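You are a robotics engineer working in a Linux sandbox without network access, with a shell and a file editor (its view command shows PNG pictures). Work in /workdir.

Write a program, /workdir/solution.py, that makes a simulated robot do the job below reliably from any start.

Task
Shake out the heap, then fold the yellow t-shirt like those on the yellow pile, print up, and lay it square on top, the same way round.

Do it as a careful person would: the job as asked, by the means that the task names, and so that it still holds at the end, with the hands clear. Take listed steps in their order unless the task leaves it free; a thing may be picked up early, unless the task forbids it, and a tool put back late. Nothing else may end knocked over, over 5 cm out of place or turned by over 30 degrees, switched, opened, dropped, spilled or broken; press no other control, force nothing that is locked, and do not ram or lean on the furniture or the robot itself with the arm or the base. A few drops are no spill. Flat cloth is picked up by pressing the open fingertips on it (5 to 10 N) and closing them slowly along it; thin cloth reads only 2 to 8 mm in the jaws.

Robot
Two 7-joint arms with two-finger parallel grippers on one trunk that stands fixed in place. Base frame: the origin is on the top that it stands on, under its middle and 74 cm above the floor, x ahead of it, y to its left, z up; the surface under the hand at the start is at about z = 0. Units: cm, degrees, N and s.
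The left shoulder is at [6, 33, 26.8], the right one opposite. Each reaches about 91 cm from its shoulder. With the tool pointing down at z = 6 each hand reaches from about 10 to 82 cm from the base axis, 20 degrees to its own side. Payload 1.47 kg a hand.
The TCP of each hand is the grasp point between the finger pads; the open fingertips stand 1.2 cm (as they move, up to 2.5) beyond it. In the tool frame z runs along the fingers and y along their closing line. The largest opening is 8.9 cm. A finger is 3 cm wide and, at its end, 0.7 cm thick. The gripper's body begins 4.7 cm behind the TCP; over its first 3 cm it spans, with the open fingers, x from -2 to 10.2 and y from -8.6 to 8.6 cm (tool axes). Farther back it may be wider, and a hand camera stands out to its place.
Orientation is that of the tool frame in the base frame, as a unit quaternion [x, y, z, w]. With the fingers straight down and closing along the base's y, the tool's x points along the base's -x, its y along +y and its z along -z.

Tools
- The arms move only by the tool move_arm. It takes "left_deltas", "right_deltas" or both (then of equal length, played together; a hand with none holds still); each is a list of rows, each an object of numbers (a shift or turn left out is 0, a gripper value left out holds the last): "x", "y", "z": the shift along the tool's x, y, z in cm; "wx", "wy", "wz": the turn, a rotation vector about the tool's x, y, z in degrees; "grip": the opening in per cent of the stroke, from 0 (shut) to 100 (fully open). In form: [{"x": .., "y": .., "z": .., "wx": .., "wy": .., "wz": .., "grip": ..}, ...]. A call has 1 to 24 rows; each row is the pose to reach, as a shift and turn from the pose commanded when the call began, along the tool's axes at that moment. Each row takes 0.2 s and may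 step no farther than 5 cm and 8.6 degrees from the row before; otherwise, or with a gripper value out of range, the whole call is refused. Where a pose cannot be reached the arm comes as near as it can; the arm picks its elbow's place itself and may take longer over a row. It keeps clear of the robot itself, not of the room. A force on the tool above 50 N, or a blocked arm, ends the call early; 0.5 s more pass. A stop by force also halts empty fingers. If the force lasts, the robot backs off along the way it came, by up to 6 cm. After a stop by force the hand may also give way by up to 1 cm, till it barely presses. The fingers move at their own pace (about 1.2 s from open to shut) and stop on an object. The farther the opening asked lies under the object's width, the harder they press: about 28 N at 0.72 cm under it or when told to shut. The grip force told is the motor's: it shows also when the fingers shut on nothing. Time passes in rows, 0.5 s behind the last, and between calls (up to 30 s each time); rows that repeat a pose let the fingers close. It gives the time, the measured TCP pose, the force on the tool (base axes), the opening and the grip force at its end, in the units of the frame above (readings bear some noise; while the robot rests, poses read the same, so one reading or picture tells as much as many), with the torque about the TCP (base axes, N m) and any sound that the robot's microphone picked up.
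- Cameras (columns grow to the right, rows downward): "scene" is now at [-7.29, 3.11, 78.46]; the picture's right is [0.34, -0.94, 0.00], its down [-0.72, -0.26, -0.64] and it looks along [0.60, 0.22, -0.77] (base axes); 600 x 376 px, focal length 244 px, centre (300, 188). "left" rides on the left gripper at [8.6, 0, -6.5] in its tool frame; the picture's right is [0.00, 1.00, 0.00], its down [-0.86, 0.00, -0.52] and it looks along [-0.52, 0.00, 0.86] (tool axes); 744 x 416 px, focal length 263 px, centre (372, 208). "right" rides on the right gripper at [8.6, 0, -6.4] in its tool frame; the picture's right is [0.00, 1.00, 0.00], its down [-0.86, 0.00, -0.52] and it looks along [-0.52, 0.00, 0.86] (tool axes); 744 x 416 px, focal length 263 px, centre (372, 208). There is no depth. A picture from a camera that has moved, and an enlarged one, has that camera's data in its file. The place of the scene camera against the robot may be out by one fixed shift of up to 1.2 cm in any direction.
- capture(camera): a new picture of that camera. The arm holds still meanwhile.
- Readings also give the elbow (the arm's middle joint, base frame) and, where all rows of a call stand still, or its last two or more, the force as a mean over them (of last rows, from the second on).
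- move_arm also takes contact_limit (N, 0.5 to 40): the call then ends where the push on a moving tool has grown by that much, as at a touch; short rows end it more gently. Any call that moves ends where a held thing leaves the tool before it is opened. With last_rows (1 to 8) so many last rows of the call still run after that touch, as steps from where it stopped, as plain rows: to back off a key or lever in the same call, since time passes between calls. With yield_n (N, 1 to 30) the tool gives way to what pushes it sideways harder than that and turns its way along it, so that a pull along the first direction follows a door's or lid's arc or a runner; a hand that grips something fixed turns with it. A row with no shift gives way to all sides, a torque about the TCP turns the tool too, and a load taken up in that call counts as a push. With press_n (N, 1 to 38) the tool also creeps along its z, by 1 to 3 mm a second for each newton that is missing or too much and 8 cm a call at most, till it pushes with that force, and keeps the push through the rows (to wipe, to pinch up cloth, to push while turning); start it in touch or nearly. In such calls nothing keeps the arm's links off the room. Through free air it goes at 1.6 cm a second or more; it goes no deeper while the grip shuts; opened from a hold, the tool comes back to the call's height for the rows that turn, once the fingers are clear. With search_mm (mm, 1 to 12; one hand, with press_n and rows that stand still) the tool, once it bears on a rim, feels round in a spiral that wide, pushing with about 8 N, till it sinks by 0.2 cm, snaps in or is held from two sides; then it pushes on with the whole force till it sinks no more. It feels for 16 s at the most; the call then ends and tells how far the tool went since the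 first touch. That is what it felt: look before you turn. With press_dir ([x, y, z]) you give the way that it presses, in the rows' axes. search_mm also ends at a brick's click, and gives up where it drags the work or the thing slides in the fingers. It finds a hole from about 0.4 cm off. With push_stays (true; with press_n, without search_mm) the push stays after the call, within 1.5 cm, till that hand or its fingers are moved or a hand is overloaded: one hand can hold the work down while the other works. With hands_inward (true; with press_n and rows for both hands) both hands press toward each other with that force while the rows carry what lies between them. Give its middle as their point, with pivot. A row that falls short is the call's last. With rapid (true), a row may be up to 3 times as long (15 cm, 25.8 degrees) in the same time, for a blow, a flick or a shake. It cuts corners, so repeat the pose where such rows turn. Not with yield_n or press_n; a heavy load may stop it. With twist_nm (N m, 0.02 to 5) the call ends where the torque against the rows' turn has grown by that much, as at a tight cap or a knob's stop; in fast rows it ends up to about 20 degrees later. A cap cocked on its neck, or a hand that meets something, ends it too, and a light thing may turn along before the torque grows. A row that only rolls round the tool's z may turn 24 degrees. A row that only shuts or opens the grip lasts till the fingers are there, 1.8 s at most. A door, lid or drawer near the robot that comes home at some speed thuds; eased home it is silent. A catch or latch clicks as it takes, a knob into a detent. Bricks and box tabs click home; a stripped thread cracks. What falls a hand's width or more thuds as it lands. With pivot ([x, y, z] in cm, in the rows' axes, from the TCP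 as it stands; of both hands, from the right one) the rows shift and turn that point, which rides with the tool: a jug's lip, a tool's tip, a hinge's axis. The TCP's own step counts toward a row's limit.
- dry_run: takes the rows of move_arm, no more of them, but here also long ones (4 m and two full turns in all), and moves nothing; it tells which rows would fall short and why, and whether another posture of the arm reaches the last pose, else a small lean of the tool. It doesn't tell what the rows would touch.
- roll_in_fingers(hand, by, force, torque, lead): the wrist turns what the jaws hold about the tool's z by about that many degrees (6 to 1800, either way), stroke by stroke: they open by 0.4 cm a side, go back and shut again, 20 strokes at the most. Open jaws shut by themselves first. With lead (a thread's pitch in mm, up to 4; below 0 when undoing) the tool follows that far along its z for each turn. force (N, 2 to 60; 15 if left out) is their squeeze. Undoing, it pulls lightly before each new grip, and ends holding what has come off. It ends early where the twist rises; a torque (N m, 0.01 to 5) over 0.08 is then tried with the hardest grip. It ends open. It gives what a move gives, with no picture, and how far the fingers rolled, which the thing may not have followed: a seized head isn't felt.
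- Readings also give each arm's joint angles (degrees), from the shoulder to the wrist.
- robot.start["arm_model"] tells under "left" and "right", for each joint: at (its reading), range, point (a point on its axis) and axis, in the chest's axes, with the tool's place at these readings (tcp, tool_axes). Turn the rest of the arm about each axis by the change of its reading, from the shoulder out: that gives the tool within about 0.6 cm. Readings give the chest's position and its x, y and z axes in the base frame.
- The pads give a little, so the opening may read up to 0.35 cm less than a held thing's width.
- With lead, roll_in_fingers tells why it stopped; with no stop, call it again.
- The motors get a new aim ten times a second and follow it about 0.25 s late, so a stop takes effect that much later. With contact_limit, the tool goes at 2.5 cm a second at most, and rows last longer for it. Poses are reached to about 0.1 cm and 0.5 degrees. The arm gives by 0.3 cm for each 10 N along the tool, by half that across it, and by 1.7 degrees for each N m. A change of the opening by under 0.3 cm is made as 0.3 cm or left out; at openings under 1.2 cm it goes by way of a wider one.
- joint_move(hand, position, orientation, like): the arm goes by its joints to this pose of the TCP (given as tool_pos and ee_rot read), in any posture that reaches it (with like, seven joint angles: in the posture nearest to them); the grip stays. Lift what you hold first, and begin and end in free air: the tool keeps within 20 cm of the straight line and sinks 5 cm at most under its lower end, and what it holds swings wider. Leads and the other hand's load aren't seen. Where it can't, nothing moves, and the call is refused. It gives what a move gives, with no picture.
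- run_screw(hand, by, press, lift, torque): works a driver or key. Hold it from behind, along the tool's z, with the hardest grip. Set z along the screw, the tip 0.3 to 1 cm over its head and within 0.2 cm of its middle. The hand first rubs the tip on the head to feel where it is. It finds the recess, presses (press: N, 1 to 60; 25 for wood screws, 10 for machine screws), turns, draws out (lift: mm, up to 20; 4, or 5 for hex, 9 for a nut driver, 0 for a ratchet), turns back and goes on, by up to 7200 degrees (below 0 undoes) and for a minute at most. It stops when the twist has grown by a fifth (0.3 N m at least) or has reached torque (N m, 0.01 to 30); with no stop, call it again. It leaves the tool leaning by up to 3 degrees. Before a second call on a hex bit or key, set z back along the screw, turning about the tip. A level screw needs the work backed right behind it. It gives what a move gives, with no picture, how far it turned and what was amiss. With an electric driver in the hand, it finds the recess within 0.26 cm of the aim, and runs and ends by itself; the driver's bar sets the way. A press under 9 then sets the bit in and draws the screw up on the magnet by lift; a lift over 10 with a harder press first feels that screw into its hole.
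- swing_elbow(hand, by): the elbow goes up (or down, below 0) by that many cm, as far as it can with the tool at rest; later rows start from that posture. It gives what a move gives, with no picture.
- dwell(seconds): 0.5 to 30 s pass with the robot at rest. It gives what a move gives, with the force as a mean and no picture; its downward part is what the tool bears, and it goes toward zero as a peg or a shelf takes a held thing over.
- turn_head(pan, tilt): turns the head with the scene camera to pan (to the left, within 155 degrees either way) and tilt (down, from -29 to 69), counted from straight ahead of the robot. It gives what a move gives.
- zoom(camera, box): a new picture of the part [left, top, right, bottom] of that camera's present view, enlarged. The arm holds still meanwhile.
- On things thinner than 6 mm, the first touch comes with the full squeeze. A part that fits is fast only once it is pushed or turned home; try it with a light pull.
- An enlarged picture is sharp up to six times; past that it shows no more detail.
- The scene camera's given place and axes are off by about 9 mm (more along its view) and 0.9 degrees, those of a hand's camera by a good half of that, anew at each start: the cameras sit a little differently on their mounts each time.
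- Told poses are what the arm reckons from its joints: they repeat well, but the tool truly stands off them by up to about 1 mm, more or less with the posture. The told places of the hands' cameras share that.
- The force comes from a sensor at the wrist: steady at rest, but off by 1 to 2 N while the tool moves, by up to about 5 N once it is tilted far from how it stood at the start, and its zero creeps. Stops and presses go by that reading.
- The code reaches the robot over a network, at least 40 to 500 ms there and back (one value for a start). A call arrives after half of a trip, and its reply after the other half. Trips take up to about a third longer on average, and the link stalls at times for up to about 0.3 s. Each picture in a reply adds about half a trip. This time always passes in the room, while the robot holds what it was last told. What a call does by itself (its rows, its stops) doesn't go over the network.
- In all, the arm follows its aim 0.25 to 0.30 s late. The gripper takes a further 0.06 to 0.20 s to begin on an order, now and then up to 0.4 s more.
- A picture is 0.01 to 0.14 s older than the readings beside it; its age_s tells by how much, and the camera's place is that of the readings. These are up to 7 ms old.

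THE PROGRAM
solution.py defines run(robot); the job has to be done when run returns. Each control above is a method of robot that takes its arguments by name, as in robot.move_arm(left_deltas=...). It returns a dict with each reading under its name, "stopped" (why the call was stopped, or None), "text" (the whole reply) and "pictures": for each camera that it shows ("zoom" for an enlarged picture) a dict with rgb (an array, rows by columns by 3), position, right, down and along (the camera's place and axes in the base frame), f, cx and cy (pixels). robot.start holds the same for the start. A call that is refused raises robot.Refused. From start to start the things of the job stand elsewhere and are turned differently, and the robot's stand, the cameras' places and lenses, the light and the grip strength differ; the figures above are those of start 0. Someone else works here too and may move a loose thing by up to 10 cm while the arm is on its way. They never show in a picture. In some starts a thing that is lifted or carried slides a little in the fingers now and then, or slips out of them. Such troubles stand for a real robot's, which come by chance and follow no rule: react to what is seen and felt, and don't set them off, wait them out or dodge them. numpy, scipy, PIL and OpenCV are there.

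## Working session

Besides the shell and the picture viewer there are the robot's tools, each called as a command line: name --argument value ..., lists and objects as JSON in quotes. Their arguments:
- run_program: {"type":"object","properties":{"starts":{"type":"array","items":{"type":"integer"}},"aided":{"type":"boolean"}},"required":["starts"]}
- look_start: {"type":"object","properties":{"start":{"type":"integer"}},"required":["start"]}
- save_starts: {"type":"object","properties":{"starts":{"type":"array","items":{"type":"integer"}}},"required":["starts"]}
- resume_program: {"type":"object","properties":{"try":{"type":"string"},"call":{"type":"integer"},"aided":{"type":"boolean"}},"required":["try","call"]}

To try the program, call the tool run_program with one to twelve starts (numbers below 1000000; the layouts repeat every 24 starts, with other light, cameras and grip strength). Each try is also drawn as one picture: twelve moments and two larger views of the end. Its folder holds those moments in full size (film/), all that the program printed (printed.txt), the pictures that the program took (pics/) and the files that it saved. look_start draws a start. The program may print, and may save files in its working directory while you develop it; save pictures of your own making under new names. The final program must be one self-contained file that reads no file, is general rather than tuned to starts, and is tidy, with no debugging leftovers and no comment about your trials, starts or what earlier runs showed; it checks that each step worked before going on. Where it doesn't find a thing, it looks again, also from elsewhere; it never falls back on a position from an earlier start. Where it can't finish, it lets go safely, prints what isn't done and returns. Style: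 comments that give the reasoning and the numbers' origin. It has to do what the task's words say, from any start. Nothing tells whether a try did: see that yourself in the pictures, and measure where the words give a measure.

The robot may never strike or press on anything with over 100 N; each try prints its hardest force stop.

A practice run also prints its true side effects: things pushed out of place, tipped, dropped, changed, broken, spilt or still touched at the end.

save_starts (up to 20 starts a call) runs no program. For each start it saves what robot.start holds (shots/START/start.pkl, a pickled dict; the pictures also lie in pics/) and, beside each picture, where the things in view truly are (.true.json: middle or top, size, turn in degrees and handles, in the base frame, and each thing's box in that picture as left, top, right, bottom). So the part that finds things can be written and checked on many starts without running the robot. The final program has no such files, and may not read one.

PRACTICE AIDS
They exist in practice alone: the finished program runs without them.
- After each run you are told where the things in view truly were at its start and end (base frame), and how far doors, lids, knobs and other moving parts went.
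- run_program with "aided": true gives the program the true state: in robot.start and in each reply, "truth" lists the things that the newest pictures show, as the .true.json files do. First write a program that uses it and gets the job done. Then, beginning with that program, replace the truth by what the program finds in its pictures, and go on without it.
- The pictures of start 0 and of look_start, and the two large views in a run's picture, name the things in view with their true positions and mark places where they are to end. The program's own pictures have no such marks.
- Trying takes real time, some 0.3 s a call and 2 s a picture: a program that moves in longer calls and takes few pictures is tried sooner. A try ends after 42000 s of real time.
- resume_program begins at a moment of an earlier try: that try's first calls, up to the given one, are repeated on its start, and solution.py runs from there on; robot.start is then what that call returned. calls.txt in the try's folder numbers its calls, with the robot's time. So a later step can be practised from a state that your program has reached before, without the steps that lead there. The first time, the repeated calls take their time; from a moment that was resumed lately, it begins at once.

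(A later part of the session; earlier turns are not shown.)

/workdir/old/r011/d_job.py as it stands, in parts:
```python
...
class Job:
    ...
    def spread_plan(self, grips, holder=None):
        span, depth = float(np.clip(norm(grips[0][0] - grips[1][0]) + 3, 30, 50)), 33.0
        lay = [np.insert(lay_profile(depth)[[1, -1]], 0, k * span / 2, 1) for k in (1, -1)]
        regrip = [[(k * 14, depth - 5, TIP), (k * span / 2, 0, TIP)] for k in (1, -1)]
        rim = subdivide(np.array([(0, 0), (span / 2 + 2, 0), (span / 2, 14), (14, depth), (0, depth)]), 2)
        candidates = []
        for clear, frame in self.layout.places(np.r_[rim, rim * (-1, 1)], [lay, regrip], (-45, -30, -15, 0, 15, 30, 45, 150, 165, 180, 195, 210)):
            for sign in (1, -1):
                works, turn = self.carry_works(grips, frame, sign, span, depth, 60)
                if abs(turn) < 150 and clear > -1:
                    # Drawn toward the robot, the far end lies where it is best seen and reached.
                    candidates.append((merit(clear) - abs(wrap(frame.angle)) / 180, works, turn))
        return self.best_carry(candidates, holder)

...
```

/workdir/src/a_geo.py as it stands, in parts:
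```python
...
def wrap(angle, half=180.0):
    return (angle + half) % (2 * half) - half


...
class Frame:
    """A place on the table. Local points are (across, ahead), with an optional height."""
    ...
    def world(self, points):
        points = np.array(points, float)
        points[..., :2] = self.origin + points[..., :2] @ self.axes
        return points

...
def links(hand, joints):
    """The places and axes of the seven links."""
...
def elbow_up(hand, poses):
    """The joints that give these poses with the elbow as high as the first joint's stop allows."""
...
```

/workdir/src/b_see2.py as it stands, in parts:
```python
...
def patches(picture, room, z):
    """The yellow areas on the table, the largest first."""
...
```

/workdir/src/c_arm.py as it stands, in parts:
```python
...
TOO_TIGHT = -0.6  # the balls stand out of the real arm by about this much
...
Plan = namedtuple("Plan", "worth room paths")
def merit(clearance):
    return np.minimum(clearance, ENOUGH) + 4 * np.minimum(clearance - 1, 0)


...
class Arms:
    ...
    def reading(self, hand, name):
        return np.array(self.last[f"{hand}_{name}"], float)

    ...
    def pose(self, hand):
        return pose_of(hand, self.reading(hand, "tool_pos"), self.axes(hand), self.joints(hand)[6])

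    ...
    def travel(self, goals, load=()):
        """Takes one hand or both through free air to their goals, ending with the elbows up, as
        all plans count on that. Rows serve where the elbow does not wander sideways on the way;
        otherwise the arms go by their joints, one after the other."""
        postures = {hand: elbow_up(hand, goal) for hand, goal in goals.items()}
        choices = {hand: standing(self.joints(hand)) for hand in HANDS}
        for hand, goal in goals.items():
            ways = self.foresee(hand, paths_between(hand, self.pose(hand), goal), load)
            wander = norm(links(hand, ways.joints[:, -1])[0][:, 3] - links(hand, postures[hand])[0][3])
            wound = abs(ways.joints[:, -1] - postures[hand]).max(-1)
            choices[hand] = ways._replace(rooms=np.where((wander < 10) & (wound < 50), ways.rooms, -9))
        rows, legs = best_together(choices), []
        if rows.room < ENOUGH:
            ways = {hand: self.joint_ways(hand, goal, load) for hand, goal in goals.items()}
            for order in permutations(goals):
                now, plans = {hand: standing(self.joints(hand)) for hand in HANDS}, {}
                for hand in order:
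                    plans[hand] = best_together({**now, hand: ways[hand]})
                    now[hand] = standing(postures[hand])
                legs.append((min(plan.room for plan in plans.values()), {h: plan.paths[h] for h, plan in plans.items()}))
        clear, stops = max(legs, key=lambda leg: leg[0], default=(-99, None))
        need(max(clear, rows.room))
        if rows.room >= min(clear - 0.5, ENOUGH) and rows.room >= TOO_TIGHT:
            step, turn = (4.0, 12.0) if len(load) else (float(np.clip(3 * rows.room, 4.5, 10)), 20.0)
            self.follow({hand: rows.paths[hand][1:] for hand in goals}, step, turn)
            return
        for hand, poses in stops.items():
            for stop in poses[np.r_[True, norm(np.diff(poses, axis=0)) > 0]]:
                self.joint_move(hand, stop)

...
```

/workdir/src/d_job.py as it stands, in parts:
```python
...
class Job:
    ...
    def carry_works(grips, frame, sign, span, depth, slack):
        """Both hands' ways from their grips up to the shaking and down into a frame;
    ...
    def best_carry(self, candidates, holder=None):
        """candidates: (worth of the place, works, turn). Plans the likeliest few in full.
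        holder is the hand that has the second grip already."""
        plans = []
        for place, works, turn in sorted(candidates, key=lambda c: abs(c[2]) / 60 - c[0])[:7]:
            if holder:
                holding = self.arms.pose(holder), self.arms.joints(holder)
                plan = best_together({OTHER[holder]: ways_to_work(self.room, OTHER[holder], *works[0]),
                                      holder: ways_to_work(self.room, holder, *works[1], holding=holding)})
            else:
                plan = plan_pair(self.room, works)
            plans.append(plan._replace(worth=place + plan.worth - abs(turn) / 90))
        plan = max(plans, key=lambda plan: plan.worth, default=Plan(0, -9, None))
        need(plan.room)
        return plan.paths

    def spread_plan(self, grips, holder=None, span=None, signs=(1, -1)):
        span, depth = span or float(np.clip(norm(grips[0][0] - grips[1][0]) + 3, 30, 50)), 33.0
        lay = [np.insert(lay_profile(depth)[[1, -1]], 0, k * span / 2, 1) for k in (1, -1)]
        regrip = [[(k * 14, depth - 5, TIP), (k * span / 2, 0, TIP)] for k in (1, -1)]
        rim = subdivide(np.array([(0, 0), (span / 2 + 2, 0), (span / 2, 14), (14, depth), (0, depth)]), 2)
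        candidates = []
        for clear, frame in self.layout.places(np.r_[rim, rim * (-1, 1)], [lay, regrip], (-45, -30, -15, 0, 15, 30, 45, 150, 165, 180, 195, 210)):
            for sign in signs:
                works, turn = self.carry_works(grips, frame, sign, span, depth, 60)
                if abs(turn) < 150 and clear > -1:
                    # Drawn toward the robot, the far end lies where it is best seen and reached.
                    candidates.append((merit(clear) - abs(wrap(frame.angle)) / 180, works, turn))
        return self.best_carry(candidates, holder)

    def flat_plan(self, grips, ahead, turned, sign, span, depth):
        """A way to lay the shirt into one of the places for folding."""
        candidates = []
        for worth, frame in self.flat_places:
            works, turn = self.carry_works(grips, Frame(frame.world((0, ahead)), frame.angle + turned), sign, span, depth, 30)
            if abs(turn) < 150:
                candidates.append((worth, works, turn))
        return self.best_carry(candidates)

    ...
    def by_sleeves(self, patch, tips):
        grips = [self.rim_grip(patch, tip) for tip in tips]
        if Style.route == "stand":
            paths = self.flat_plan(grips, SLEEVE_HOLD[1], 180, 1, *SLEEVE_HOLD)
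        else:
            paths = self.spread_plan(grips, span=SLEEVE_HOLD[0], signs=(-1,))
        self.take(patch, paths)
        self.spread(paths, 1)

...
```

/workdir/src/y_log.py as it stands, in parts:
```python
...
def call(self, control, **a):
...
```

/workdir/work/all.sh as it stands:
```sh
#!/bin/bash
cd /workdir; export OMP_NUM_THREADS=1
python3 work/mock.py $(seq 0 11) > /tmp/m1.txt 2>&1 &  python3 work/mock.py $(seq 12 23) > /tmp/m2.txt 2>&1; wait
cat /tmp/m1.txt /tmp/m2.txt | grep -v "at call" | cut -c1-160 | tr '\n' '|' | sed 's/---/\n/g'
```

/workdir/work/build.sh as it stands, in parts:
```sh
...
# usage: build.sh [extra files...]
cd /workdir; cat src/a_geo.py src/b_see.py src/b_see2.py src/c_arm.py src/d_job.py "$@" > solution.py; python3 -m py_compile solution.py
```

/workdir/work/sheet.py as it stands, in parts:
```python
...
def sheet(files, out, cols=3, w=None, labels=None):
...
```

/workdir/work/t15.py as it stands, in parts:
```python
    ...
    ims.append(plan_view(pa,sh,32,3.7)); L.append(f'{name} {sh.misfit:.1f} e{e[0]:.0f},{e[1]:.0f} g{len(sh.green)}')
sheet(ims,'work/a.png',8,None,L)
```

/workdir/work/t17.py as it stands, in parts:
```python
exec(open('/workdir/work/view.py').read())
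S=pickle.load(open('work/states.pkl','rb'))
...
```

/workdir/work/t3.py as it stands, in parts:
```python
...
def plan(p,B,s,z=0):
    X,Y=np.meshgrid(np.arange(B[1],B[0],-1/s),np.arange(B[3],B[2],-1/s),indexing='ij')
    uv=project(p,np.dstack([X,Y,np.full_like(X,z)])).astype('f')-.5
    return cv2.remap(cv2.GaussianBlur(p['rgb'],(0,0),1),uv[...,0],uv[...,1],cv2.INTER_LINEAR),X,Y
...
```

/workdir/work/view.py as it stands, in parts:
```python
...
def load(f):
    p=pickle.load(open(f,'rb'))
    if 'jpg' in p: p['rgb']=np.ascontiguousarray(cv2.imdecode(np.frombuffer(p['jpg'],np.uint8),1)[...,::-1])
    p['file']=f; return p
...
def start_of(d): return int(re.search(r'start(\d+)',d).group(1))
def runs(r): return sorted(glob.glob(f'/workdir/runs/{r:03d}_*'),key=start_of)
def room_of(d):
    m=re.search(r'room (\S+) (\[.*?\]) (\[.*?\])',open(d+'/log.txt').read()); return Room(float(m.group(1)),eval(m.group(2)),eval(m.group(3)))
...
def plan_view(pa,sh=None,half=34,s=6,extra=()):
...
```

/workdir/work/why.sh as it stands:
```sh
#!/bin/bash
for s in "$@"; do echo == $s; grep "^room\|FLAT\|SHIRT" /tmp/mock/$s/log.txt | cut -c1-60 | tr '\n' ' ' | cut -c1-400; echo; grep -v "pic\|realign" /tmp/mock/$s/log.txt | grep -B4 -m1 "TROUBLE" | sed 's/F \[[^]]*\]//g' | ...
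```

```bash
cd /workdir; work/why.sh 3 4 12 14 16 | cut -c1-250; for s in 0 3 13 16 17 1 22; do grep "^places" /tmp/mock/$s/log.txt | cut -c1-600; done
```

```text
== 3
room -45.5 [-27.0, -68.0] [53.0, 52.0]     patch, body = job.lay_flat(); log('FLAT', body.origin, f 

[75 t=105.7 r=12] move {'rapid': True} L 4 [27.2, 32.0, 38.6, -34.7, 8.2, -5.7] w 0.4  el 44 c 7.8 j [103, -87, -21, 129, -39, 127, 40] R 4 [2.4, -11.0, 38.6, 5.4, 0.0, 0.0] w 0.4  el 28 c 2.2 j [27, -65, 29, 126, 28, 114, 46] 
[78 t=108.9 r=12] move  L 12 [58.4, 14.0, 3.4, -34.7, 8.3, -5.7] w 0.4  el 38 c 3.2 j [134, -104, -82, 112, -105, 93, 28] R 12 [33.6, -29.0, 3.4, 5.4, 0.0, 0.0] w 0.4  el 0 c 1.7 j [2, -11, 7, 168, 3, 23, 1] 
[79 t=110.9 r=12] move  L 7 [58.4, 14.0, 12.4, -34.7, 8.3, -5.7] w 4.0  el 37 c 5.3 j [137, -97, -73, 109, -96, 100, 29] R 7 [33.6, -29.0, 12.4, 5.4, 0.0, 0.0] w 4.0  el 1 c 1.6 j [3, -30, 6, 163, 4, 47, 0] 
   need -5.8
<< TROUBLE spread there is no room for the arms there
  line 1383, in lay_flat   line 1598, in open_further   line 1365, in open_further   line 1548, in g   line 1342, in by_sleeves   line 1548, in g   line 1303, in spread   line 840, in park   line 1636, in run   line 1548, in g   line 1388, in lay_fla
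== 4
room -44.5 [-26.0, -70.0] [54.0, 50.0] FLAT [48.8, 21.0] 224.4 

>> stack
   need 0.2
>> take
   need -3.3
<< TROUBLE take there is no room for the arms there
  line 1651, in run   line 1548, in g   line 1487, in stack   line 1548, in g   line 1130, in take   line 815, in travel   line 1563, in need   line 612, in need 
== 12
room -44.5 [-26.0, -58.0] [54.0, 62.0] FLAT [52.3, 17.2] 209.2 

>> stack
   need 1.1
>> take
   need -1.5
<< TROUBLE take there is no room for the arms there
  line 1651, in run   line 1548, in g   line 1487, in stack   line 1548, in g   line 1130, in take   line 815, in travel   line 1563, in need   line 612, in need 
== 14
room -44.5 [-26.0, -59.0] [54.0, 61.0] FLAT [13.1, 4.0] 15.3 

[70 t=97.0 r=12] move {'rapid': True} L 4 [22.2, 24.2, 48.6, -82.8, 0.0, -0.0] w 0.4  el 20 c 7.9 j [90, -53, -19, 107, -18, 123, -15] R 4 [57.2, -10.8, 48.6, 32.2, 13.0, 7.6] w 0.4  el 1 c 0.2 j [37, 11, -18, 65, 6, 89, -12] 
[71 t=98.2 r=12] move {'rapid': True} L 3 [34.0, 38.0, 38.6, -82.7, 0.0, -0.0] w 0.4  el 35 c 7.9 j [89, -73, -36, 117, -43, 124, -33] R 3 [68.9, 3.0, 38.6, 32.3, 29.7, 18.3] w 0.4  el 1 c 1.9 j [40, 26, -15, 72, 11, 48, -8] 
[74 t=99.9 r=12] swin {'by': 30} R 0 [68.9, 3.0, 38.6, 32.3, 29.7, 18.3] w 0.4  el 0 c 1.9 j [30, 25, -1, 72, 2, 48, -4] 
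   need -1.2
<< TROUBLE spread there is no room for the arms there

== 16
room 1.0 [-21.0, -75.0] [59.0, 45.0] FLAT [20.4, 17.5] -60.8 

>> look
>> by_sleeves
>> spread_plan
   need -0.8
<< TROUBLE spread_plan there is no room for the arms there

places [(1.6, -180, [40.0, 11.0]), (1.9, -165, [41.0, 6.0]), (1.2, -150, [38.0, 9.0]), (-4.3, -135, [40.0, 1.0]), (2.0, -120, [45.0, 1.0]), (1.9, -105, [42.0, 2.0]), (1.0, -90, [42.0, 7.0]), (1.1, -75, [36.0, 3.0]), (1.1, -60, [40.0, 5.0]), (1.5, -45, [40.0, 7.0]), (1.9, -30, [39.0, 7.0]), (1.7, -15, [39.0, 9.0]), (1.9, 0, [40.0, 7.0]), (2.0, 15, [36.0, 9.0]), (2.0, 30, [37.0, 2.0]), (1.4, 45, [35.0, 2.0]), (1.1, 60, [34.0, 3.0]), (1.7, 75, [45.0, -1.0]), (1.4, 90, [43.0, 1.0]), (0.8, 105, [38.0, 3.0]), (1.5, 120, [42.0, 4.0]), (1.9, 135, [42.0, 2.0]), (1.5, 150, [40.0, -1.0]), (1.8, 165, [41.
places [(-14.2, -180, [8.0, -1.0]), (-4.4, -165, [33.0, 3.0]), (-4.7, -150, [35.0, 4.0]), (-6.3, -135, [39.0, 1.0]), (-6.3, -120, [33.0, 7.0]), (-1.0, -105, [38.0, 0.0]), (-1.2, -90, [34.0, 2.0]), (0.2, -75, [29.0, 0.0]), (-2.0, -60, [31.0, 7.0]), (-2.5, -45, [29.0, 4.0]), (-5.6, -30, [31.0, 7.0]), (-5.9, -15, [32.0, 6.0]), (-7.4, 0, [28.0, -2.0]), (-1.6, 15, [36.0, 3.0]), (1.1, 30, [37.0, 1.0]), (1.1, 45, [37.0, -1.0]), (0.5, 60, [36.0, 3.0]), (0.4, 75, [32.0, 6.0]), (-7.3, 90, [28.0, 8.0]), (-4.0, 105, [30.0, 5.0]), (-5.1, 120, [33.0, 6.0]), (-4.7, 135, [31.0, -1.0]), (-4.4, 150, [32.0, 4.0]
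places [(-14.3, -180, [8.0, -1.0]), (-4.9, -165, [29.0, 8.0]), (-15.9, -150, [14.0, 3.0]), (-14.7, -135, [12.0, 7.0]), (-8.6, -120, [27.0, 16.0]), (-3.3, -105, [29.0, 14.0]), (1.3, -90, [32.0, 4.0]), (0.7, -75, [30.0, -6.0]), (0.1, -60, [31.0, -2.0]), (-3.3, -45, [28.0, 4.0]), (-4.9, -30, [27.0, -11.0]), (-7.9, -15, [27.0, -7.0]), (-7.0, 0, [28.0, -2.0]), (-8.1, 15, [27.0, 5.0]), (-8.8, 30, [24.0, 16.0]), (-6.1, 45, [26.0, 13.0]), (-1.2, 60, [28.0, 3.0]), (-0.5, 75, [30.0, 8.0]), (0.0, 90, [32.0, 8.0]), (0.9, 105, [33.0, 5.0]), (-3.7, 120, [30.0, -11.0]), (-8.7, 135, [28.0, -13.0]), (-15.1, 15
places [(-14.3, -180, [8.0, -1.0]), (-7.7, -165, [29.0, 8.0]), (-16.0, -150, [14.0, 3.0]), (-14.7, -135, [12.0, 7.0]), (-9.1, -120, [28.0, 11.0]), (-2.9, -105, [29.0, 14.0]), (1.7, -90, [34.0, 1.0]), (1.2, -75, [30.0, -4.0]), (0.1, -60, [31.0, -2.0]), (-2.7, -45, [29.0, 4.0]), (-4.0, -30, [28.0, -9.0]), (-7.3, -15, [27.0, -7.0]), (-6.5, 0, [28.0, -2.0]), (-7.1, 15, [27.0, 5.0]), (-8.4, 30, [24.0, 16.0]), (-6.0, 45, [26.0, 13.0]), (0.1, 60, [30.0, 3.0]), (0.9, 75, [30.0, 8.0]), (-0.9, 90, [32.0, 8.0]), (1.3, 105, [33.0, 3.0]), (1.4, 120, [31.0, -9.0]), (-6.7, 135, [30.0, -11.0]), (-15.5, 150, [
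places [(-3.3, -180, [32.0, 7.0]), (-0.3, -165, [32.0, 2.0]), (-7.1, -150, [29.0, 4.0]), (-6.8, -135, [30.0, 4.0]), (-1.6, -120, [31.0, 8.0]), (-5.3, -105, [35.0, 8.0]), (-8.0, -90, [34.0, 14.0]), (-5.1, -75, [33.0, 5.0]), (-4.3, -60, [32.0, 5.0]), (-4.8, -45, [29.0, 4.0]), (-1.4, -30, [34.0, -6.0]), (-7.2, -15, [35.0, 8.0]), (-1.9, 0, [38.0, -0.0]), (-1.2, 15, [36.0, 8.0]), (-0.8, 30, [34.0, 7.0]), (-4.7, 45, [34.0, -5.0]), (-5.8, 60, [32.0, -3.0]), (-5.1, 75, [32.0, 2.0]), (-7.4, 90, [31.0, 7.0]), (-1.0, 105, [33.0, 3.0]), (-8.3, 120, [31.0, -8.0]), (-9.7, 135, [30.0, -5.0]), (-9.0, 150, [29
places [(-14.4, -180, [8.0, -1.0]), (-6.4, -165, [29.0, 8.0]), (-5.1, -150, [35.0, 4.0]), (-5.3, -135, [40.0, 1.0]), (-7.1, -120, [31.0, 8.0]), (-2.2, -105, [36.0, 2.0]), (-1.0, -90, [32.0, 4.0]), (0.7, -75, [29.0, 2.0]), (-3.4, -60, [30.0, 7.0]), (-3.4, -45, [28.0, 4.0]), (-5.6, -30, [30.0, 9.0]), (-7.2, -15, [30.0, 5.0]), (-6.4, 0, [30.0, 1.0]), (-1.5, 15, [36.0, 3.0]), (0.8, 30, [37.0, 1.0]), (1.1, 45, [37.0, -1.0]), (1.0, 60, [34.0, 3.0]), (0.9, 75, [32.0, 6.0]), (-3.2, 90, [30.0, 7.0]), (-4.9, 105, [29.0, 3.0]), (-5.2, 120, [33.0, 6.0]), (-5.8, 135, [31.0, 1.0]), (-6.0, 150, [32.0, 2.0]),
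places [(-1.5, -180, [43.0, -8.0]), (1.0, -165, [35.0, 2.0]), (2.0, -150, [37.0, 3.0]), (1.7, -135, [36.0, 3.0]), (1.7, -120, [39.0, 1.0]), (1.8, -105, [39.0, 5.0]), (1.1, -90, [42.0, 7.0]), (-7.6, -75, [41.0, 8.0]), (0.8, -60, [40.0, 4.0]), (1.2, -45, [43.0, -3.0]), (-0.5, -30, [40.0, -2.0]), (-8.2, -15, [42.0, 6.0]), (2.0, 0, [42.0, 7.0]), (1.9, 15, [44.0, 6.0]), (2.0, 30, [42.0, 4.0]), (-2.0, 45, [43.0, 4.0]), (1.3, 60, [42.0, 3.0]), (0.1, 75, [38.0, 6.0]), (-6.7, 90, [38.0, 8.0]), (-7.5, 105, [39.0, 9.0]), (-4.1, 120, [37.0, 9.0]), (0.7, 135, [36.0, 1.0]), (0.9, 150, [37.0, 5.0]), (-3.7, 1
```

```bash
cd /workdir; python3 - <<'E'
s=open('src/c_arm.py').read()
s=s.replace('''        postures = {hand: elbow_up(hand, goal) for hand, goal in goals.items()}
        choices =''','''        for hand in goals:
            if links(hand, elbow_up(hand, self.pose(hand)))[0][3, 2] - self.reading(hand, "elbow")[2] > 12:
                self.call("swing_elbow", hand=hand, by=40)
        postures = {hand: elbow_up(hand, goal) for hand, goal in goals.items()}
        choices =''')
open('src/c_arm.py','w').write(s)
s=open('src/d_job.py').read()
s=s.replace("def spread_plan(self, grips, holder=None, span=None, signs=(1, -1)):","def spread_plan(self, grips, holder=None, span=None, liking=0.0):")
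s=s.replace("for sign in signs:","for sign in (1, -1):").replace("merit(clear) - abs(wrap(frame.angle)) / 180, works","merit(clear) - abs(wrap(frame.angle)) / 180 + liking * sign, works")
s=s.replace("signs=(-1,))","liking=-1.5)")
s=s.replace('''        for worth, frame in self.flat_places:
            works, turn = self.carry_works(grips, Frame(frame.world((0, ahead)), frame.angle + turned), sign, span, depth, 30)
            if abs(turn) < 150:
                candidates.append((worth, works, turn))''','''        for (worth, frame), way in product(self.flat_places, (1, -1)):
            works, turn = self.carry_works(grips, Frame(frame.world((0, ahead)), frame.angle + turned), way * sign, span, depth, 30)
            if abs(turn) < 150:
                candidates.append((worth + 5 * way, works, turn))''')
s=s.replace('''        for place, works, turn in sorted(candidates, key=lambda c: abs(c[2]) / 60 - c[0])[:7]:
''','''        for place, works, turn in sorted(candidates, key=lambda c: abs(c[2]) / 60 - c[0])[:30]:
            if len(plans) >= 7 and max(plan.room for plan in plans) > 0:
                break
''').replace("plan = max(plans, key=lambda plan: plan.worth, default=Plan(0, -9, None))","plan = max(plans, key=lambda plan: (plan.room > TOO_TIGHT, plan.worth), default=Plan(0, -9, None))")
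open('src/d_job.py','w').write(s)
E
work/build.sh src/y_log.py src/z14.py; work/all.sh; work/why.sh 4 | cut -c1-250
```

```text
 0|packet 18.8 22.2 1.0|done|   clock 223 cpu 16 swings 2 dev 4.4 worst (2.2, 'left by_hem-spre 87')|
 1|packet 18.8 22.2 1.01|done|   clock 242 cpu 16 swings 18 dev 13.2 worst (-0.3, 'left by_hem-spre 95')|
 2|packet 18.8 22.2 1.01|done|   clock 227 cpu 16 swings 3 dev 9.7 worst (1.2, 'right by_sleeves-spre 68')|
 3|packet 18.8 22.2 1.0|done|   clock 261 cpu 15 swings 25 dev 12.5 worst (-0.1, 'left by_hem-spre 102')|
 4|packet 18.8 22.2 1.0|done|failed: Trouble('there is no room for the arms there')|   clock 212 cpu 16 swings 13 dev 9.1 worst (0.2, 'right jm 158')|
 5|packet 18.8 22.2 1.01|done|   clock 234 cpu 16 swings 9 dev 7.5 worst (1.2, 'left by_sleeves-spre 71')|
 6|packet 18.8 22.2 1.01|done|   clock 241 cpu 16 swings 17 dev 13.7 worst (-0.3, 'right by_hem-spre 88')|
 7|packet 18.8 22.2 1.0|done|   clock 230 cpu 16 swings 8 dev 6.4 worst (-0.0, 'left by_sleeves-spre 72')|
 8|packet 18.8 22.2 1.0|done|   clock 238 cpu 15 swings 18 dev 10.0 worst (-0.2, 'right stack 163')|
 9|packet 18.8 22.2 1.0|done|   clock 248 cpu 16 swings 13 dev 10.5 worst (-0.4, 'right by_hem-spre 92')|
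 10|packet 18.8 22.2 1.01|done|   clock 249 cpu 16 swings 21 dev 9.6 worst (-0.1, 'left by_hem-spre 92')|
 11|packet 18.8 22.2 1.0|done|   clock 231 cpu 16 swings 7 dev 7.8 worst (1.4, 'left by_hem-spre 91')|
 12|done|failed: Trouble('there is no room for the arms there')|   clock 188 cpu 14 swings 13 dev 9.9 worst (-0.2, 'left by_sleeves-spre 71')|
 13|done|   clock 229 cpu 15 swings 15 dev 16.6 worst (-1.0, 'right by_hem-spre 96')|
 14|trying again: there is no room for the arms there|trying again: there is no room for the arms there|packet 18.8 22.2 1.01|done|   clock 292 cpu 21 swings 23 dev 13.3 worst (-0.3, 'right by_sleeves-spre 69')|
 15|packet 18.8 22.2 1.01|done|   clock 244 cpu 15 swings 8 dev 14.3 worst (0.2, 'right by_sleeves-spre 74')|
 16|packet 18.8 22.2 1.0|done|   clock 234 cpu 16 swings 15 dev 14.1 worst (0.6, 'right by_sleeves-spre 71')|
 17|packet 18.8 22.2 1.0|done|   clock 231 cpu 15 swings 10 dev 10.7 worst (-0.2, 'right by_sleeves-spre 71')|
 18|packet 18.8 22.2 1.01|done|   clock 227 cpu 14 swings 8 dev 10.7 worst (-0.0, 'right by_sleeves-spre 72')|
 19|packet 18.8 22.2 1.0|done|   clock 235 cpu 15 swings 9 dev 5.2 worst (-0.1, 'right stack-take 163')|
 20|packet 18.8 22.2 1.0|done|   clock 218 cpu 15 swings 2 dev 6.6 worst (0.1, 'right by_sleeves-spre 66')|
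 21|packet 18.8 22.2 1.0|done|   clock 242 cpu 15 swings 18 dev 12.4 worst (-0.1, 'left by_hem-spre 92')|
 22|packet 18.8 22.2 1.0|done|   clock 217 cpu 15 swings 4 dev 11.4 worst (-0.1, 'left fold_once-take 109')|
 23|packet 18.8 22.1 1.01|done|   clock 233 cpu 16 swings 15 dev 14.1 worst (-0.1, 'right by_sleeves-spre 70')|== 4
room -44.5 [-26.0, -70.0] [54.0, 50.0] FLAT [50.8, 21.0] 225.3 

>> stack
   need 0.2
>> take
   need -3.3
<< TROUBLE take there is no room for the arms there
  line 1656, in run   line 1553, in g   line 1492, in stack   line 1553, in g   line 1133, in take   line 818, in travel   line 1568, in need   line 612, in need 
```

```bash
cd /workdir; sed -n '/>> by_sleeves/,/>> stack/p' /tmp/mock/18/log.txt | grep -v "pic\|^>> look\|need" | sed 's/ w [0-9.]* F \[[^]]*\] el [0-9]* c [-0-9.]* j \[[^]]*\]//g; s/ r=[0-9]*//' | cut -c1-190 | head -75
```

```text
>> by_sleeves
>> flat_plan
<< flat_plan [[59.4, 12.5, 2.6, -59.8, 0.0, 0.0], [55.0, 15.1, 3.4, -7.4, 0.0, 0.0]] [[18.0, -4.8, 2.6, 103.1, -2.3, 9.7], [43.9, -26.4, 3.4, 155.4, -9.1, 4.2]] cpu 0.8
>> take
[57 t=76.4] move {'rapid': True} L 6 [59.4, 12.5, 12.0, -59.7, 0.0, -0.0] R 6 [18.0, -4.8, 12.0, 103.0, -2.3, 9.7] 
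   realign [59.4, 12.5] [-0.2, 0.0] 1.0
   realign [18.0, -4.8] [0.0, 0.0] 1.0
[60 t=78.1] move  L 4 [59.2, 12.5, 3.3, -59.7, 0.0, -0.0] R 4 [18.0, -4.8, 3.3, 103.1, -2.4, 9.8] 
[61 t=80.5] move {'press_n': 7} L 3 [59.2, 12.5, 2.7, -59.7, 0.0, -0.0] R 3 [18.0, -4.8, 2.7, 103.1, -2.4, 9.8] 
[62 t=82.5] move {'press_n': 7} L 1 [59.2, 12.5, 2.6, -59.7, 0.0, -0.0] R 1 [18.0, -4.8, 2.6, 103.1, -2.4, 9.8] 
>> spread
[63 t=84.3] move {'rapid': True} L 6 [39.8, 19.2, 47.1, -7.5, 0.0, -0.0] R 6 [28.6, -22.4, 47.1, 155.4, -9.1, 4.2] 
[64 t=85.1] move  L 1 [40.1, 20.4, 47.1, -7.3, 0.0, -0.0] R 1 [28.3, -23.6, 47.1, 155.4, -9.1, 4.1] 
[65 t=85.9] move  L 1 [40.4, 21.6, 47.1, -7.5, 0.0, -0.0] R 1 [28.0, -24.8, 47.1, 155.4, -9.1, 4.2] 
[66 t=86.7] move  L 1 [40.8, 22.8, 47.1, -7.5, 0.0, -0.0] R 1 [27.7, -26.0, 47.1, 155.6, -9.1, 4.1] 
[67 t=88.1] move {'rapid': True} L 4 [40.6, 22.4, 47.1, -7.3, 0.0, -0.0] R 4 [27.8, -25.6, 47.1, 155.4, -9.1, 4.2] 
[68 t=89.3] move {'rapid': True} L 3 [22.5, 25.3, 37.1, -7.5, 0.0, -0.0] R 3 [9.7, -22.7, 37.1, 155.4, -9.1, 4.1] 
[71 t=92.2] move  L 11 [55.9, 16.4, 3.4, -7.3, 0.0, -0.0] R 11 [43.0, -31.6, 3.4, 155.4, -9.1, 4.2] 
[72 t=94.2] move  L 7 [55.9, 16.4, 12.4, -7.3, 0.0, -0.0] R 7 [43.0, -31.6, 12.4, 155.4, -9.1, 4.2] 
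[73 t=96.1] join {'like': [0, -50, 0, 141, 0, 89, 0]} L 0 [29.0, 33.0, 32.0, 0.0, 0.0, 0.0] 
[74 t=99.8] join {'like': [0, -50, 0, 141, 0, 89, 0]} R 0 [29.0, -33.0, 32.0, 0.0, 0.0, 0.0] 
   BODY [18.9, 0.5] -15.3 strays [10.4, 7.8] print 0 ready False
>> stand_up
>> take
[77 t=101.8] move {'rapid': True} L 6 [23.7, 13.8, 12.0, 29.7, 0.0, 0.0] R 6 [16.4, -13.4, 12.0, 104.7, 2.6, -9.6] 
   realign [23.7, 13.8] [0.2, -0.2] 1.0
   realign [16.4, -13.4] [0.0, 0.0] 1.0
[80 t=103.5] move  L 4 [24.0, 13.6, 3.3, 29.7, 0.0, 0.0] R 4 [16.4, -13.4, 3.3, 104.7, 2.5, -9.7] 
[81 t=105.9] move {'press_n': 7} L 3 [24.0, 13.6, 2.7, 29.7, 0.0, 0.0] R 3 [16.4, -13.4, 2.7, 104.7, 2.5, -9.7] 
[82 t=107.9] move {'press_n': 7} L 1 [24.0, 13.6, 2.6, 29.7, 0.0, 0.0] R 1 [16.4, -13.4, 2.6, 104.7, 2.5, -9.7] 
[83 t=110.7] move  L 11 [57.3, 3.5, 33.6, 29.7, 0.0, 0.0] R 11 [50.1, -21.9, 33.6, 104.7, 2.6, -9.6] 
[86 t=113.6] move  L 11 [22.6, 13.0, 3.4, 29.8, 0.0, 0.0] R 11 [15.4, -12.3, 3.4, 104.7, 2.6, -9.6] 
[87 t=115.6] move  L 7 [22.6, 13.0, 12.4, 29.8, 0.0, 0.0] R 7 [15.4, -12.3, 12.4, 104.7, 2.6, -9.6] 
[88 t=117.4] move {'rapid': True} L 6 [29.0, 33.0, 32.0, -0.0, 0.0, -0.0] R 6 [29.0, -33.0, 32.0, -0.0, 0.0, 0.0] 
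   BODY [18.0, 0.3] -15.2 strays [0.5, 0.5] print 163 ready True
FLAT [18.0, 0.3] -15.2
>> fold_once
>> take
[91 t=119.2] move {'rapid': True} L 5 [17.7, -8.1, 12.0, -15.2, -9.6, 2.7] R 5 [53.8, -19.0, 12.0, -15.2, 0.0, -0.0] 
   realign [17.8, -8.1] [0.2, 0.0] 1.0
   realign [53.8, -19.0] [-0.2, -0.2] 1.0
[94 t=120.9] move  L 4 [17.8, -8.3, 3.6, -15.1, -9.7, 2.6] R 4 [53.8, -19.1, 3.6, -15.2, 0.0, -0.0] 
[95 t=123.3] move {'press_n': 7} L 3 [17.8, -8.3, 2.7, -15.1, -9.7, 2.6] R 3 [53.8, -19.1, 2.7, -15.2, 0.0, -0.0] 
[96 t=126.3] move {'press_n': 7} L 6 [18.0, -6.3, 2.6, -15.1, -9.7, 2.6] R 6 [54.7, -17.3, 2.6, -15.2, 0.0, -0.0] 
[97 t=128.1] move  L 6 [21.5, 8.3, 15.6, -15.2, -9.6, 2.7] R 6 [59.7, -0.6, 18.1, -15.2, 0.0, -0.0] 
[102 t=130.7] move  L 8 [17.5, -7.2, 3.5, -15.1, -9.6, 2.5] R 8 [54.6, -18.4, 3.5, -15.2, 0.0, -0.0] 
[107 t=133.2] move  L 7 [17.5, -7.2, 12.5, -15.1, -9.6, 2.5] R 7 [54.6, -18.4, 12.5, -15.2, 0.0, -0.0] 
[108 t=134.9] join {'like': [0, -50, 0, 141, 0, 89, 0]} L 0 [29.0, 33.0, 32.0, 0.0, 0.0, 0.0] 
[109 t=136.7] join {'like': [0, -50, 0, 141, 0, 89, 0]} R 0 [29.0, -33.0, 32.0, 0.0, 0.0, 0.0] 
   SIDES [18.0, 0.2] -15.2 [-15.4, -15.5, -15.6, -22.2, -17.0] [9.1, 9.0, 9.2, 9.1, 9.0]
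>> fold_once
>> take
[112 t=139.5] move {'rapid': True} L 10 [22.3, 7.6, 12.0, -195.2, -9.6, 2.7] R 10 [58.5, -1.2, 12.0, -15.2, 0.0, -0.0] 
   realign [22.3, 7.6] [0.0, 0.0] 1.0
   realign [58.5, -1.2] [-0.2, 0.2] 1.0
[115 t=141.2] move  L 4 [22.1, 7.7, 3.6, -195.1, -9.7, 2.6] R 4 [58.4, -1.1, 3.6, -15.2, 0.0, -0.0] 
[116 t=143.6] move {'press_n': 7} L 3 [22.1, 7.7, 2.7, -195.1, -9.7, 2.6] R 3 [58.4, -1.1, 2.7, -15.2, 0.0, -0.0] 
[117 t=146.6] move {'press_n': 7} L 6 [21.3, 5.8, 2.6, -195.1, -9.7, 2.6] R 6 [58.2, -3.0, 2.6, -15.2, 0.0, -0.0] 
[118 t=148.4] move  L 6 [17.0, -8.5, 15.6, -195.2, -9.6, 2.7] R 6 [54.0, -20.0, 18.1, -15.2, 0.0, -0.0] 
[123 t=151.0] move  L 8 [21.3, 6.9, 3.5, -195.1, -9.7, 2.6] R 8 [58.7, -2.2, 3.5, -15.2, 0.0, -0.0] 
[128 t=153.5] move  L 7 [21.3, 6.9, 12.5, -195.1, -9.7, 2.6] R 7 [58.7, -2.2, 12.5, -15.2, 0.0, -0.0] 
[129 t=156.1] move {'rapid': True} L 10 [29.0, 33.0, 32.0, -0.0, 0.0, -0.0] R 10 [29.0, -33.0, 32.0, -0.0, 0.0, 0.0] 
   SIDES [17.9, 0.1] -15.2 [-9.2, -9.3, -9.2, -9.3, -9.1] [8.8, 8.9, 8.8, 9.0, 8.9]
>> fold_once
>> take
[132 t=158.2] move {'rapid': True} L 7 [39.9, 1.4, 12.0, 74.8, -2.6, -9.6] R 7 [36.2, -11.9, 12.0, -105.2, 2.6, 9.6] 
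   realign [39.9, 1.4] [0.0, -0.2] 1.0
   realign [36.2, -11.9] [0.0, 0.0] 1.0
[135 t=159.9] move  L 4 [39.9, 1.3, 3.6, 74.8, -2.6, -9.6] R 4 [36.2, -12.1, 3.6, -105.2, 2.6, 9.6] 
[136 t=162.3] move {'press_n': 7} L 3 [39.9, 1.3, 2.7, 74.8, -2.6, -9.6] R 3 [36.2, -12.1, 2.7, -105.2, 2.6, 9.6] 
[137 t=165.3] move {'press_n': 7} L 6 [41.8, 0.9, 2.6, 74.8, -2.6, -9.6] R 6 [38.2, -12.7, 2.6, -105.2, 2.6, 9.6] 
[138 t=167.5] move  L 8 [64.0, -4.9, 23.5, 74.8, 5.8, -15.1] R 8 [60.2, -18.9, 23.5, -105.2, 2.7, 9.7] 
[143 t=170.8] move  L 11 [40.9, 1.3, 4.4, 74.8, -2.6, -9.6] R 11 [37.2, -12.5, 4.4, -105.2, 2.6, 9.6] 
[148 t=173.2] move  L 7 [40.9, 1.3, 13.4, 74.8, -2.6, -9.6] R 7 [37.2, -12.5, 13.4, -105.2, 2.6, 9.6] 
[149 t=175.0] move {'rapid': True} L 6 [29.0, 33.0, 32.0, 0.0, 0.0, -0.0] R 6 [29.0, -33.0, 32.0, -0.0, 0.0, 0.0] 
```

```bash
cd /workdir; mkdir -p old/r014; cp src/*.py old/r014/
```

```text
(no output)
```

run_program --starts '[0,1,3,4,5,8,12,13,15,17,18,22]' --aided true

```text
start 0: the program ran to its end; ended at 320 s after 203 calls; force stops 0; side effects: none; picture: runs/014_start0/film.png
truly, at the start (base frame, cm): yellow t-shirt middle [51.2, 29.5, 2.2], its own corners (two of the hem, then the upper outer ends) [[47.6, 25.3, 0.3], [51.3, 30.2, 0.2], [56.8, 25.3, 0.1], [42.4, 38.1, 0.2]], the middle of its top edge [53.9, 34.7, 0.2], 22% lying open
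truly, at the end (base frame, cm): yellow t-shirt middle [33.5, -38.0, 5.8], its own corners (two of the hem, then the upper outer ends) [[40.2, -34.6, 4.4], [41.1, -39.5, 4.7], [36.8, -38.1, 6.2], [41.0, -38.7, 5.0]], the middle of its top edge [44.1, -41.5, 4.8], 27% lying open; folded yellow t-shirt middle [34.1, -38.3, 3.1], turned -89.0 degrees; folded yellow t-shirt middle [34.9, -38.7, 1.0], turned -91.0 degrees; pink cloth middle [59.7, -46.2, 1.5], its own corners [[52.7, -42.3, 0.1], [49.2, -48.0, 1.0], [68.9, -48.7, 0.1], [66.3, -36.3, 0.1]], 30% lying open
truly, parts that move: window sash turns from 0 (shut) to 80 (open) degrees: 0 at the start, 0 to 0 on the way, 0 at the end
flat at call 111
folded at call 174
packet 20.3 22.8 0.88
done

start 1: the program ran to its end; ended at 307 s after 195 calls; force stops 0; side effects: none; picture: runs/014_start1/film.png
truly, at the start (base frame, cm): yellow t-shirt middle [43.6, -3.6, 2.2], its own corners (two of the hem, then the upper outer ends) [[38.2, -2.4, 0.3], [44.3, -3.4, 0.2], [42.5, -10.5, 0.1], [47.1, 8.2, 0.2]], the middle of its top edge [49.4, -3.6, 0.2], 22% lying open
truly, at the end (base frame, cm): yellow t-shirt middle [-33.8, -35.6, 5.8], its own corners (two of the hem, then the upper outer ends) [[-31.9, -37.9, 4.3], [-33.3, -35.0, 4.8], [-31.5, -41.4, 5.4], [-27.7, -36.8, 6.0]], the middle of its top edge [-28.3, -43.5, 4.3], 26% lying open; folded yellow t-shirt middle [-31.4, -39.1, 3.1], turned -149.0 degrees; folded yellow t-shirt middle [-31.7, -40.1, 1.0], turned -150.0 degrees
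truly, parts that move: window sash turns from 0 (shut) to 80 (open) degrees: 0 at the start, 0 to 0 on the way, 0 at the end
flat at call 101
folded at call 163
packet 20.7 22.8 0.91
done

start 3: the program ran to its end; ended at 166 s after 78 calls; force stops 0; side effects: none; picture: runs/014_start3/film.png
truly, at the start (base frame, cm): yellow t-shirt middle [43.6, 5.2, 2.2], its own corners (two of the hem, then the upper outer ends) [[38.4, 7.0, 0.3], [44.3, 5.3, 0.2], [41.6, -1.6, 0.1], [48.5, 16.5, 0.2]], the middle of its top edge [49.3, 4.5, 0.2], 22% lying open
truly, at the end (base frame, cm): yellow t-shirt middle [28.8, 2.0, 0.4], its own corners (two of the hem, then the upper outer ends) [[41.0, 24.5, 1.3], [53.6, -1.1, 0.4], [31.2, -23.8, 1.2], [8.7, 18.0, 0.5]], the middle of its top edge [12.5, -5.9, 0.2], 90% lying open
truly, parts that move: window sash turns from 0 (shut) to 80 (open) degrees: 0 at the start, 0 to 0 on the way, 0 at the end
failed: RuntimeError('too long')

start 4: the program ran to its end; ended at 166 s after 98 calls; force stops 0; side effects: none; picture: runs/014_start4/film.png
truly, at the start (base frame, cm): yellow t-shirt middle [48.1, -4.7, 2.2], its own corners (two of the hem, then the upper outer ends) [[42.7, -3.6, 0.3], [48.8, -4.4, 0.2], [47.2, -11.6, 0.1], [51.2, 7.2, 0.2]], the middle of its top edge [53.9, -4.5, 0.2], 22% lying open
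truly, at the end (base frame, cm): yellow t-shirt middle [37.9, -9.4, 0.9], its own corners (two of the hem, then the upper outer ends) [[57.1, 9.1, 1.0], [34.9, 6.8, 0.3], [25.5, -18.8, 0.6], [25.5, -1.4, 0.5]], the middle of its top edge [28.4, -26.1, 0.8], 49% lying open
failed: RuntimeError('too long')

start 5: the program ran to its end; ended at 258 s after 181 calls; force stops 0; side effects: none; picture: runs/014_start5/film.png
truly, at the start (base frame, cm): yellow t-shirt middle [45.8, 15.9, 2.2], its own corners (two of the hem, then the upper outer ends) [[40.5, 14.0, 0.3], [46.2, 16.4, 0.2], [48.5, 9.4, 0.1], [42.5, 27.7, 0.2]], the middle of its top edge [50.7, 18.9, 0.2], 22% lying open
truly, at the end (base frame, cm): yellow t-shirt middle [24.5, -53.6, 4.4], its own corners (two of the hem, then the upper outer ends) [[30.5, -38.4, 0.7], [18.6, -40.1, 1.5], [20.5, -64.2, 2.0], [16.5, -50.5, 3.8]], the middle of its top edge [36.0, -59.0, 5.1], 32% lying open; folded yellow t-shirt middle [32.6, -60.4, 3.1], turned -74.0 degrees; folded yellow t-shirt middle [33.5, -60.3, 1.0], turned -75.0 degrees; pink cloth middle [59.7, -56.2, 1.5], its own corners [[52.7, -52.3, 0.1], [49.2, -58.0, 1.0], [68.9, -58.7, 0.1], [66.3, -46.3, 0.1]], 30% lying open
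flat at call 91
folded at call 153
packet 21.2 22.6 0.89
done

start 8: the program ran to its end; ended at 303 s after 193 calls; force stops 0; side effects: tee is still touched; picture: runs/014_start8/film.png
truly, at the start (base frame, cm): yellow t-shirt middle [47.4, 11.3, 2.2], its own corners (two of the hem, then the upper outer ends) [[43.4, 15.1, 0.3], [48.1, 11.1, 0.2], [42.9, 5.9, 0.1], [56.5, 19.6, 0.2]], the middle of its top edge [52.4, 8.3, 0.2], 22% lying open
truly, at the end (base frame, cm): yellow t-shirt middle [4.4, -18.7, 12.1], its own corners (two of the hem, then the upper outer ends) [[6.0, -7.3, 0.2], [3.6, -18.8, 23.6], [3.9, -23.1, 17.8], [5.4, -14.1, 5.4]], the middle of its top edge [3.3, -19.5, 24.6], 11% lying open; folded yellow t-shirt middle [-19.8, -39.2, 3.1], turned -120.0 degrees; folded yellow t-shirt middle [-19.0, -39.7, 1.0], turned -122.0 degrees; pink cloth middle [2.5, -53.7, 1.5], its own corners [[0.3, -45.9, 0.1], [-6.2, -47.5, 1.0], [7.3, -62.0, 0.1], [14.2, -51.3, 0.1]], 30% lying open
truly, parts that move: window sash turns from 0 (shut) to 80 (open) degrees: 0 at the start, 0 to 0 on the way, 0 at the end
flat at call 123
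folded at call 178
packet 17.2 20.3 0.95
failed: Trouble('the right arm fell short: stopped (right hand): the arm was blocked; the commanded pose is

start 12: the program ran to its end; ended at 128 s after 75 calls; force stops 0; side effects: none; picture: runs/014_start12/film.png
truly, at the start (base frame, cm): yellow t-shirt middle [44.3, 8.7, 2.2], its own corners (two of the hem, then the upper outer ends) [[39.7, 11.8, 0.3], [45.0, 8.6, 0.2], [40.7, 2.7, 0.1], [52.0, 18.3, 0.2]], the middle of its top edge [49.7, 6.5, 0.2], 22% lying open
truly, at the end (base frame, cm): yellow t-shirt middle [37.1, 14.1, 0.6], its own corners (two of the hem, then the upper outer ends) [[52.7, -4.6, 0.2], [22.6, -6.0, 0.2], [12.7, 21.8, 1.3], [59.7, 24.0, 0.7]], the middle of its top edge [37.4, 13.3, 0.6], 71% lying open
trying again: joint_move was refused: it found no way there; nothing moved
failed: Trouble('there is no room for the arms there')

start 13: the program ran to its end; ended at 240 s after 120 calls; force stops 0; side effects: none; picture: runs/014_start13/film.png
truly, at the start (base frame, cm): yellow t-shirt middle [37.4, 29.2, 2.2], its own corners (two of the hem, then the upper outer ends) [[33.6, 25.2, 0.3], [37.6, 29.9, 0.2], [42.8, 24.7, 0.1], [29.1, 38.3, 0.2]], the middle of its top edge [40.4, 34.2, 0.2], 22% lying open
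truly, at the end (base frame, cm): yellow t-shirt middle [35.3, -2.4, 1.1], its own corners (two of the hem, then the upper outer ends) [[26.6, -9.5, 5.4], [13.8, -2.2, 1.2], [38.6, 6.5, 2.8], [49.9, -19.8, 1.5]], the middle of its top edge [38.9, 0.7, 0.2], 55% lying open; folded yellow t-shirt middle [19.0, -55.4, 3.1], turned -100.0 degrees; pink cloth middle [44.7, -51.2, 1.5], its own corners [[37.7, -47.3, 0.1], [34.2, -53.0, 1.0], [53.9, -53.7, 0.1], [51.3, -41.3, 0.1]], 30% lying open; folded yellow t-shirt middle [19.6, -56.5, 1.0], turned -101.0 degrees
trying again: a move was stopped: stopped in row 3 (left hand): the held thing left the tool; the commanded pose is now the measured one
failed: RuntimeError('too long')

start 15: the program ran to its end; ended at 261 s after 138 calls; force stops 0; side effects: none; picture: runs/014_start15/film.png
truly, at the start (base frame, cm): yellow t-shirt middle [43.1, -6.6, 2.2], its own corners (two of the hem, then the upper outer ends) [[37.6, -5.3, 0.3], [43.8, -6.4, 0.2], [41.9, -13.5, 0.1], [46.6, 5.2, 0.2]], the middle of its top edge [48.9, -6.6, 0.2], 22% lying open
truly, at the end (base frame, cm): yellow t-shirt middle [33.4, 5.8, 0.5], its own corners (two of the hem, then the upper outer ends) [[14.1, -6.3, 0.7], [41.3, -13.2, 0.5], [56.0, 10.9, 0.6], [19.0, 25.4, 1.2]], the middle of its top edge [38.9, 23.9, 0.2], 85% lying open
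truly, parts that move: window sash turns from 0 (shut) to 80 (open) degrees: 0 at the start, 0 to 0 on the way, 0 at the end
failed: RuntimeError('too long')

start 17: the program ran to its end; ended at 319 s after 195 calls; force stops 0; side effects: none; picture: runs/014_start17/film.png
truly, at the start (base frame, cm): yellow t-shirt middle [41.3, 20.7, 2.2], its own corners (two of the hem, then the upper outer ends) [[35.8, 20.2, 0.3], [41.9, 21.1, 0.2], [42.3, 13.7, 0.1], [41.1, 33.0, 0.2]], the middle of its top edge [46.8, 22.4, 0.2], 22% lying open
truly, at the end (base frame, cm): yellow t-shirt middle [34.6, 8.2, 0.8], its own corners (two of the hem, then the upper outer ends) [[13.5, 1.6, 1.3], [16.9, -5.4, 1.8], [45.0, 10.5, 3.0], [45.7, 15.8, 2.6]], the middle of its top edge [52.8, 16.3, 0.2], 54% lying open; folded yellow t-shirt middle [14.4, -61.2, 3.1], turned -104.0 degrees; pink cloth middle [49.7, -56.2, 1.5], its own corners [[42.7, -52.3, 0.1], [39.2, -58.0, 1.0], [58.9, -58.7, 0.1], [56.3, -46.3, 0.1]], 30% lying open; folded yellow t-shirt middle [15.0, -62.1, 1.0], turned -105.0 degrees
truly, parts that move: window sash turns from 0 (shut) to 80 (open) degrees: 0 at the start, 0 to 0 on the way, 0 at the end
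flat at call 160
failed: Trouble('joint_move was refused: it found no way there; nothing moved')

start 18: the program ran to its end; ended at 180 s after 113 calls; force stops 0; side effects: none; picture: runs/014_start18/film.png
truly, at the start (base frame, cm): yellow t-shirt middle [47.0, 16.0, 2.2], its own corners (two of the hem, then the upper outer ends) [[42.2, 13.2, 0.3], [47.3, 16.6, 0.2], [50.9, 10.2, 0.1], [41.4, 27.0, 0.2]], the middle of its top edge [51.2, 19.9, 0.2], 22% lying open
truly, at the end (base frame, cm): yellow t-shirt middle [33.0, -17.2, 0.8], its own corners (two of the hem, then the upper outer ends) [[17.6, 3.5, 0.2], [34.8, -12.6, 1.0], [27.6, -42.1, 0.8], [51.1, -1.7, 0.6]], the middle of its top edge [36.5, -19.4, 0.7], 55% lying open; folded yellow t-shirt middle [26.1, -59.9, 3.1], turned -87.0 degrees; folded yellow t-shirt middle [27.1, -60.1, 1.0], turned -88.0 degrees
failed: RuntimeError('too long')

start 22: the program ran to its end; ended at 218 s after 115 calls; force stops 0; side effects: none; picture: runs/014_start22/film.png
truly, at the start (base frame, cm): yellow t-shirt middle [47.5, 19.0, 2.2], its own corners (two of the hem, then the upper outer ends) [[42.1, 17.5, 0.3], [48.0, 19.5, 0.2], [49.7, 12.3, 0.1], [45.1, 31.0, 0.2]], the middle of its top edge [52.6, 21.6, 0.2], 22% lying open
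truly, at the end (base frame, cm): yellow t-shirt middle [29.9, -14.3, 0.9], its own corners (two of the hem, then the upper outer ends) [[18.4, 9.7, 1.3], [41.0, -5.0, 0.2], [30.7, -37.5, 1.2], [45.1, -6.9, 0.9]], the middle of its top edge [31.6, -29.3, 2.3], 43% lying open; folded yellow t-shirt middle [32.2, -58.7, 3.1], turned -114.0 degrees; folded yellow t-shirt middle [32.5, -59.0, 1.0], turned -116.0 degrees
failed: RuntimeError('too long')
```

```bash
cd /workdir
cat > work/t18.py <<'E'
"""states at each look in lay_flat (after holds), one row per start"""
exec(open('/workdir/work/view.py').read())
r=int(sys.argv[1]); ims=[];L=[]; only=list(map(int,sys.argv[2:])); N=6
for d in runs(r):
    if only and start_of(d) not in only: continue
    log=open(d+'/log.txt').read(); room=room_of(d); n=0
    for m in re.finditer(r'>> look\n(?:.*\n){1,2}?\[\d+\] pic (\d+) zoom',log):
        f=glob.glob(d+f'/p{int(m.group(1)):03d}*')[0]
        if 'lay_flat-look' not in f: continue
        ops=re.findall(r'>> (shake_out|by_\w+|stand_up|recover)',log[:m.start()])
        if not ops: continue
        p=load(f); pa=patches(p,room,0.5)[0]
        nxt=re.match(r'(?:.*\n){0,12}?<< (?:flat|spread)_plan (\[\[.*?\]\]) (\[\[.*?\]\])',log[m.end():])
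        ex=[eval(g)[0] for g in nxt.groups()] if nxt else []
        ims.append(plan_view(pa,None,32,5,ex)); L.append(f'{start_of(d)}:{p["call"]} {ops[-1]} {p["truth"]["yellow t-shirt"][0]["lies_open"]}'); n+=1
    while n%N: ims.append(np.zeros_like(ims[0])); L.append(''); n+=1
sheet(ims,'work/a.png',N,None,L)
E
python3 work/t18.py 14 0 1 3 4 5 8
```

```text
(no output)
```

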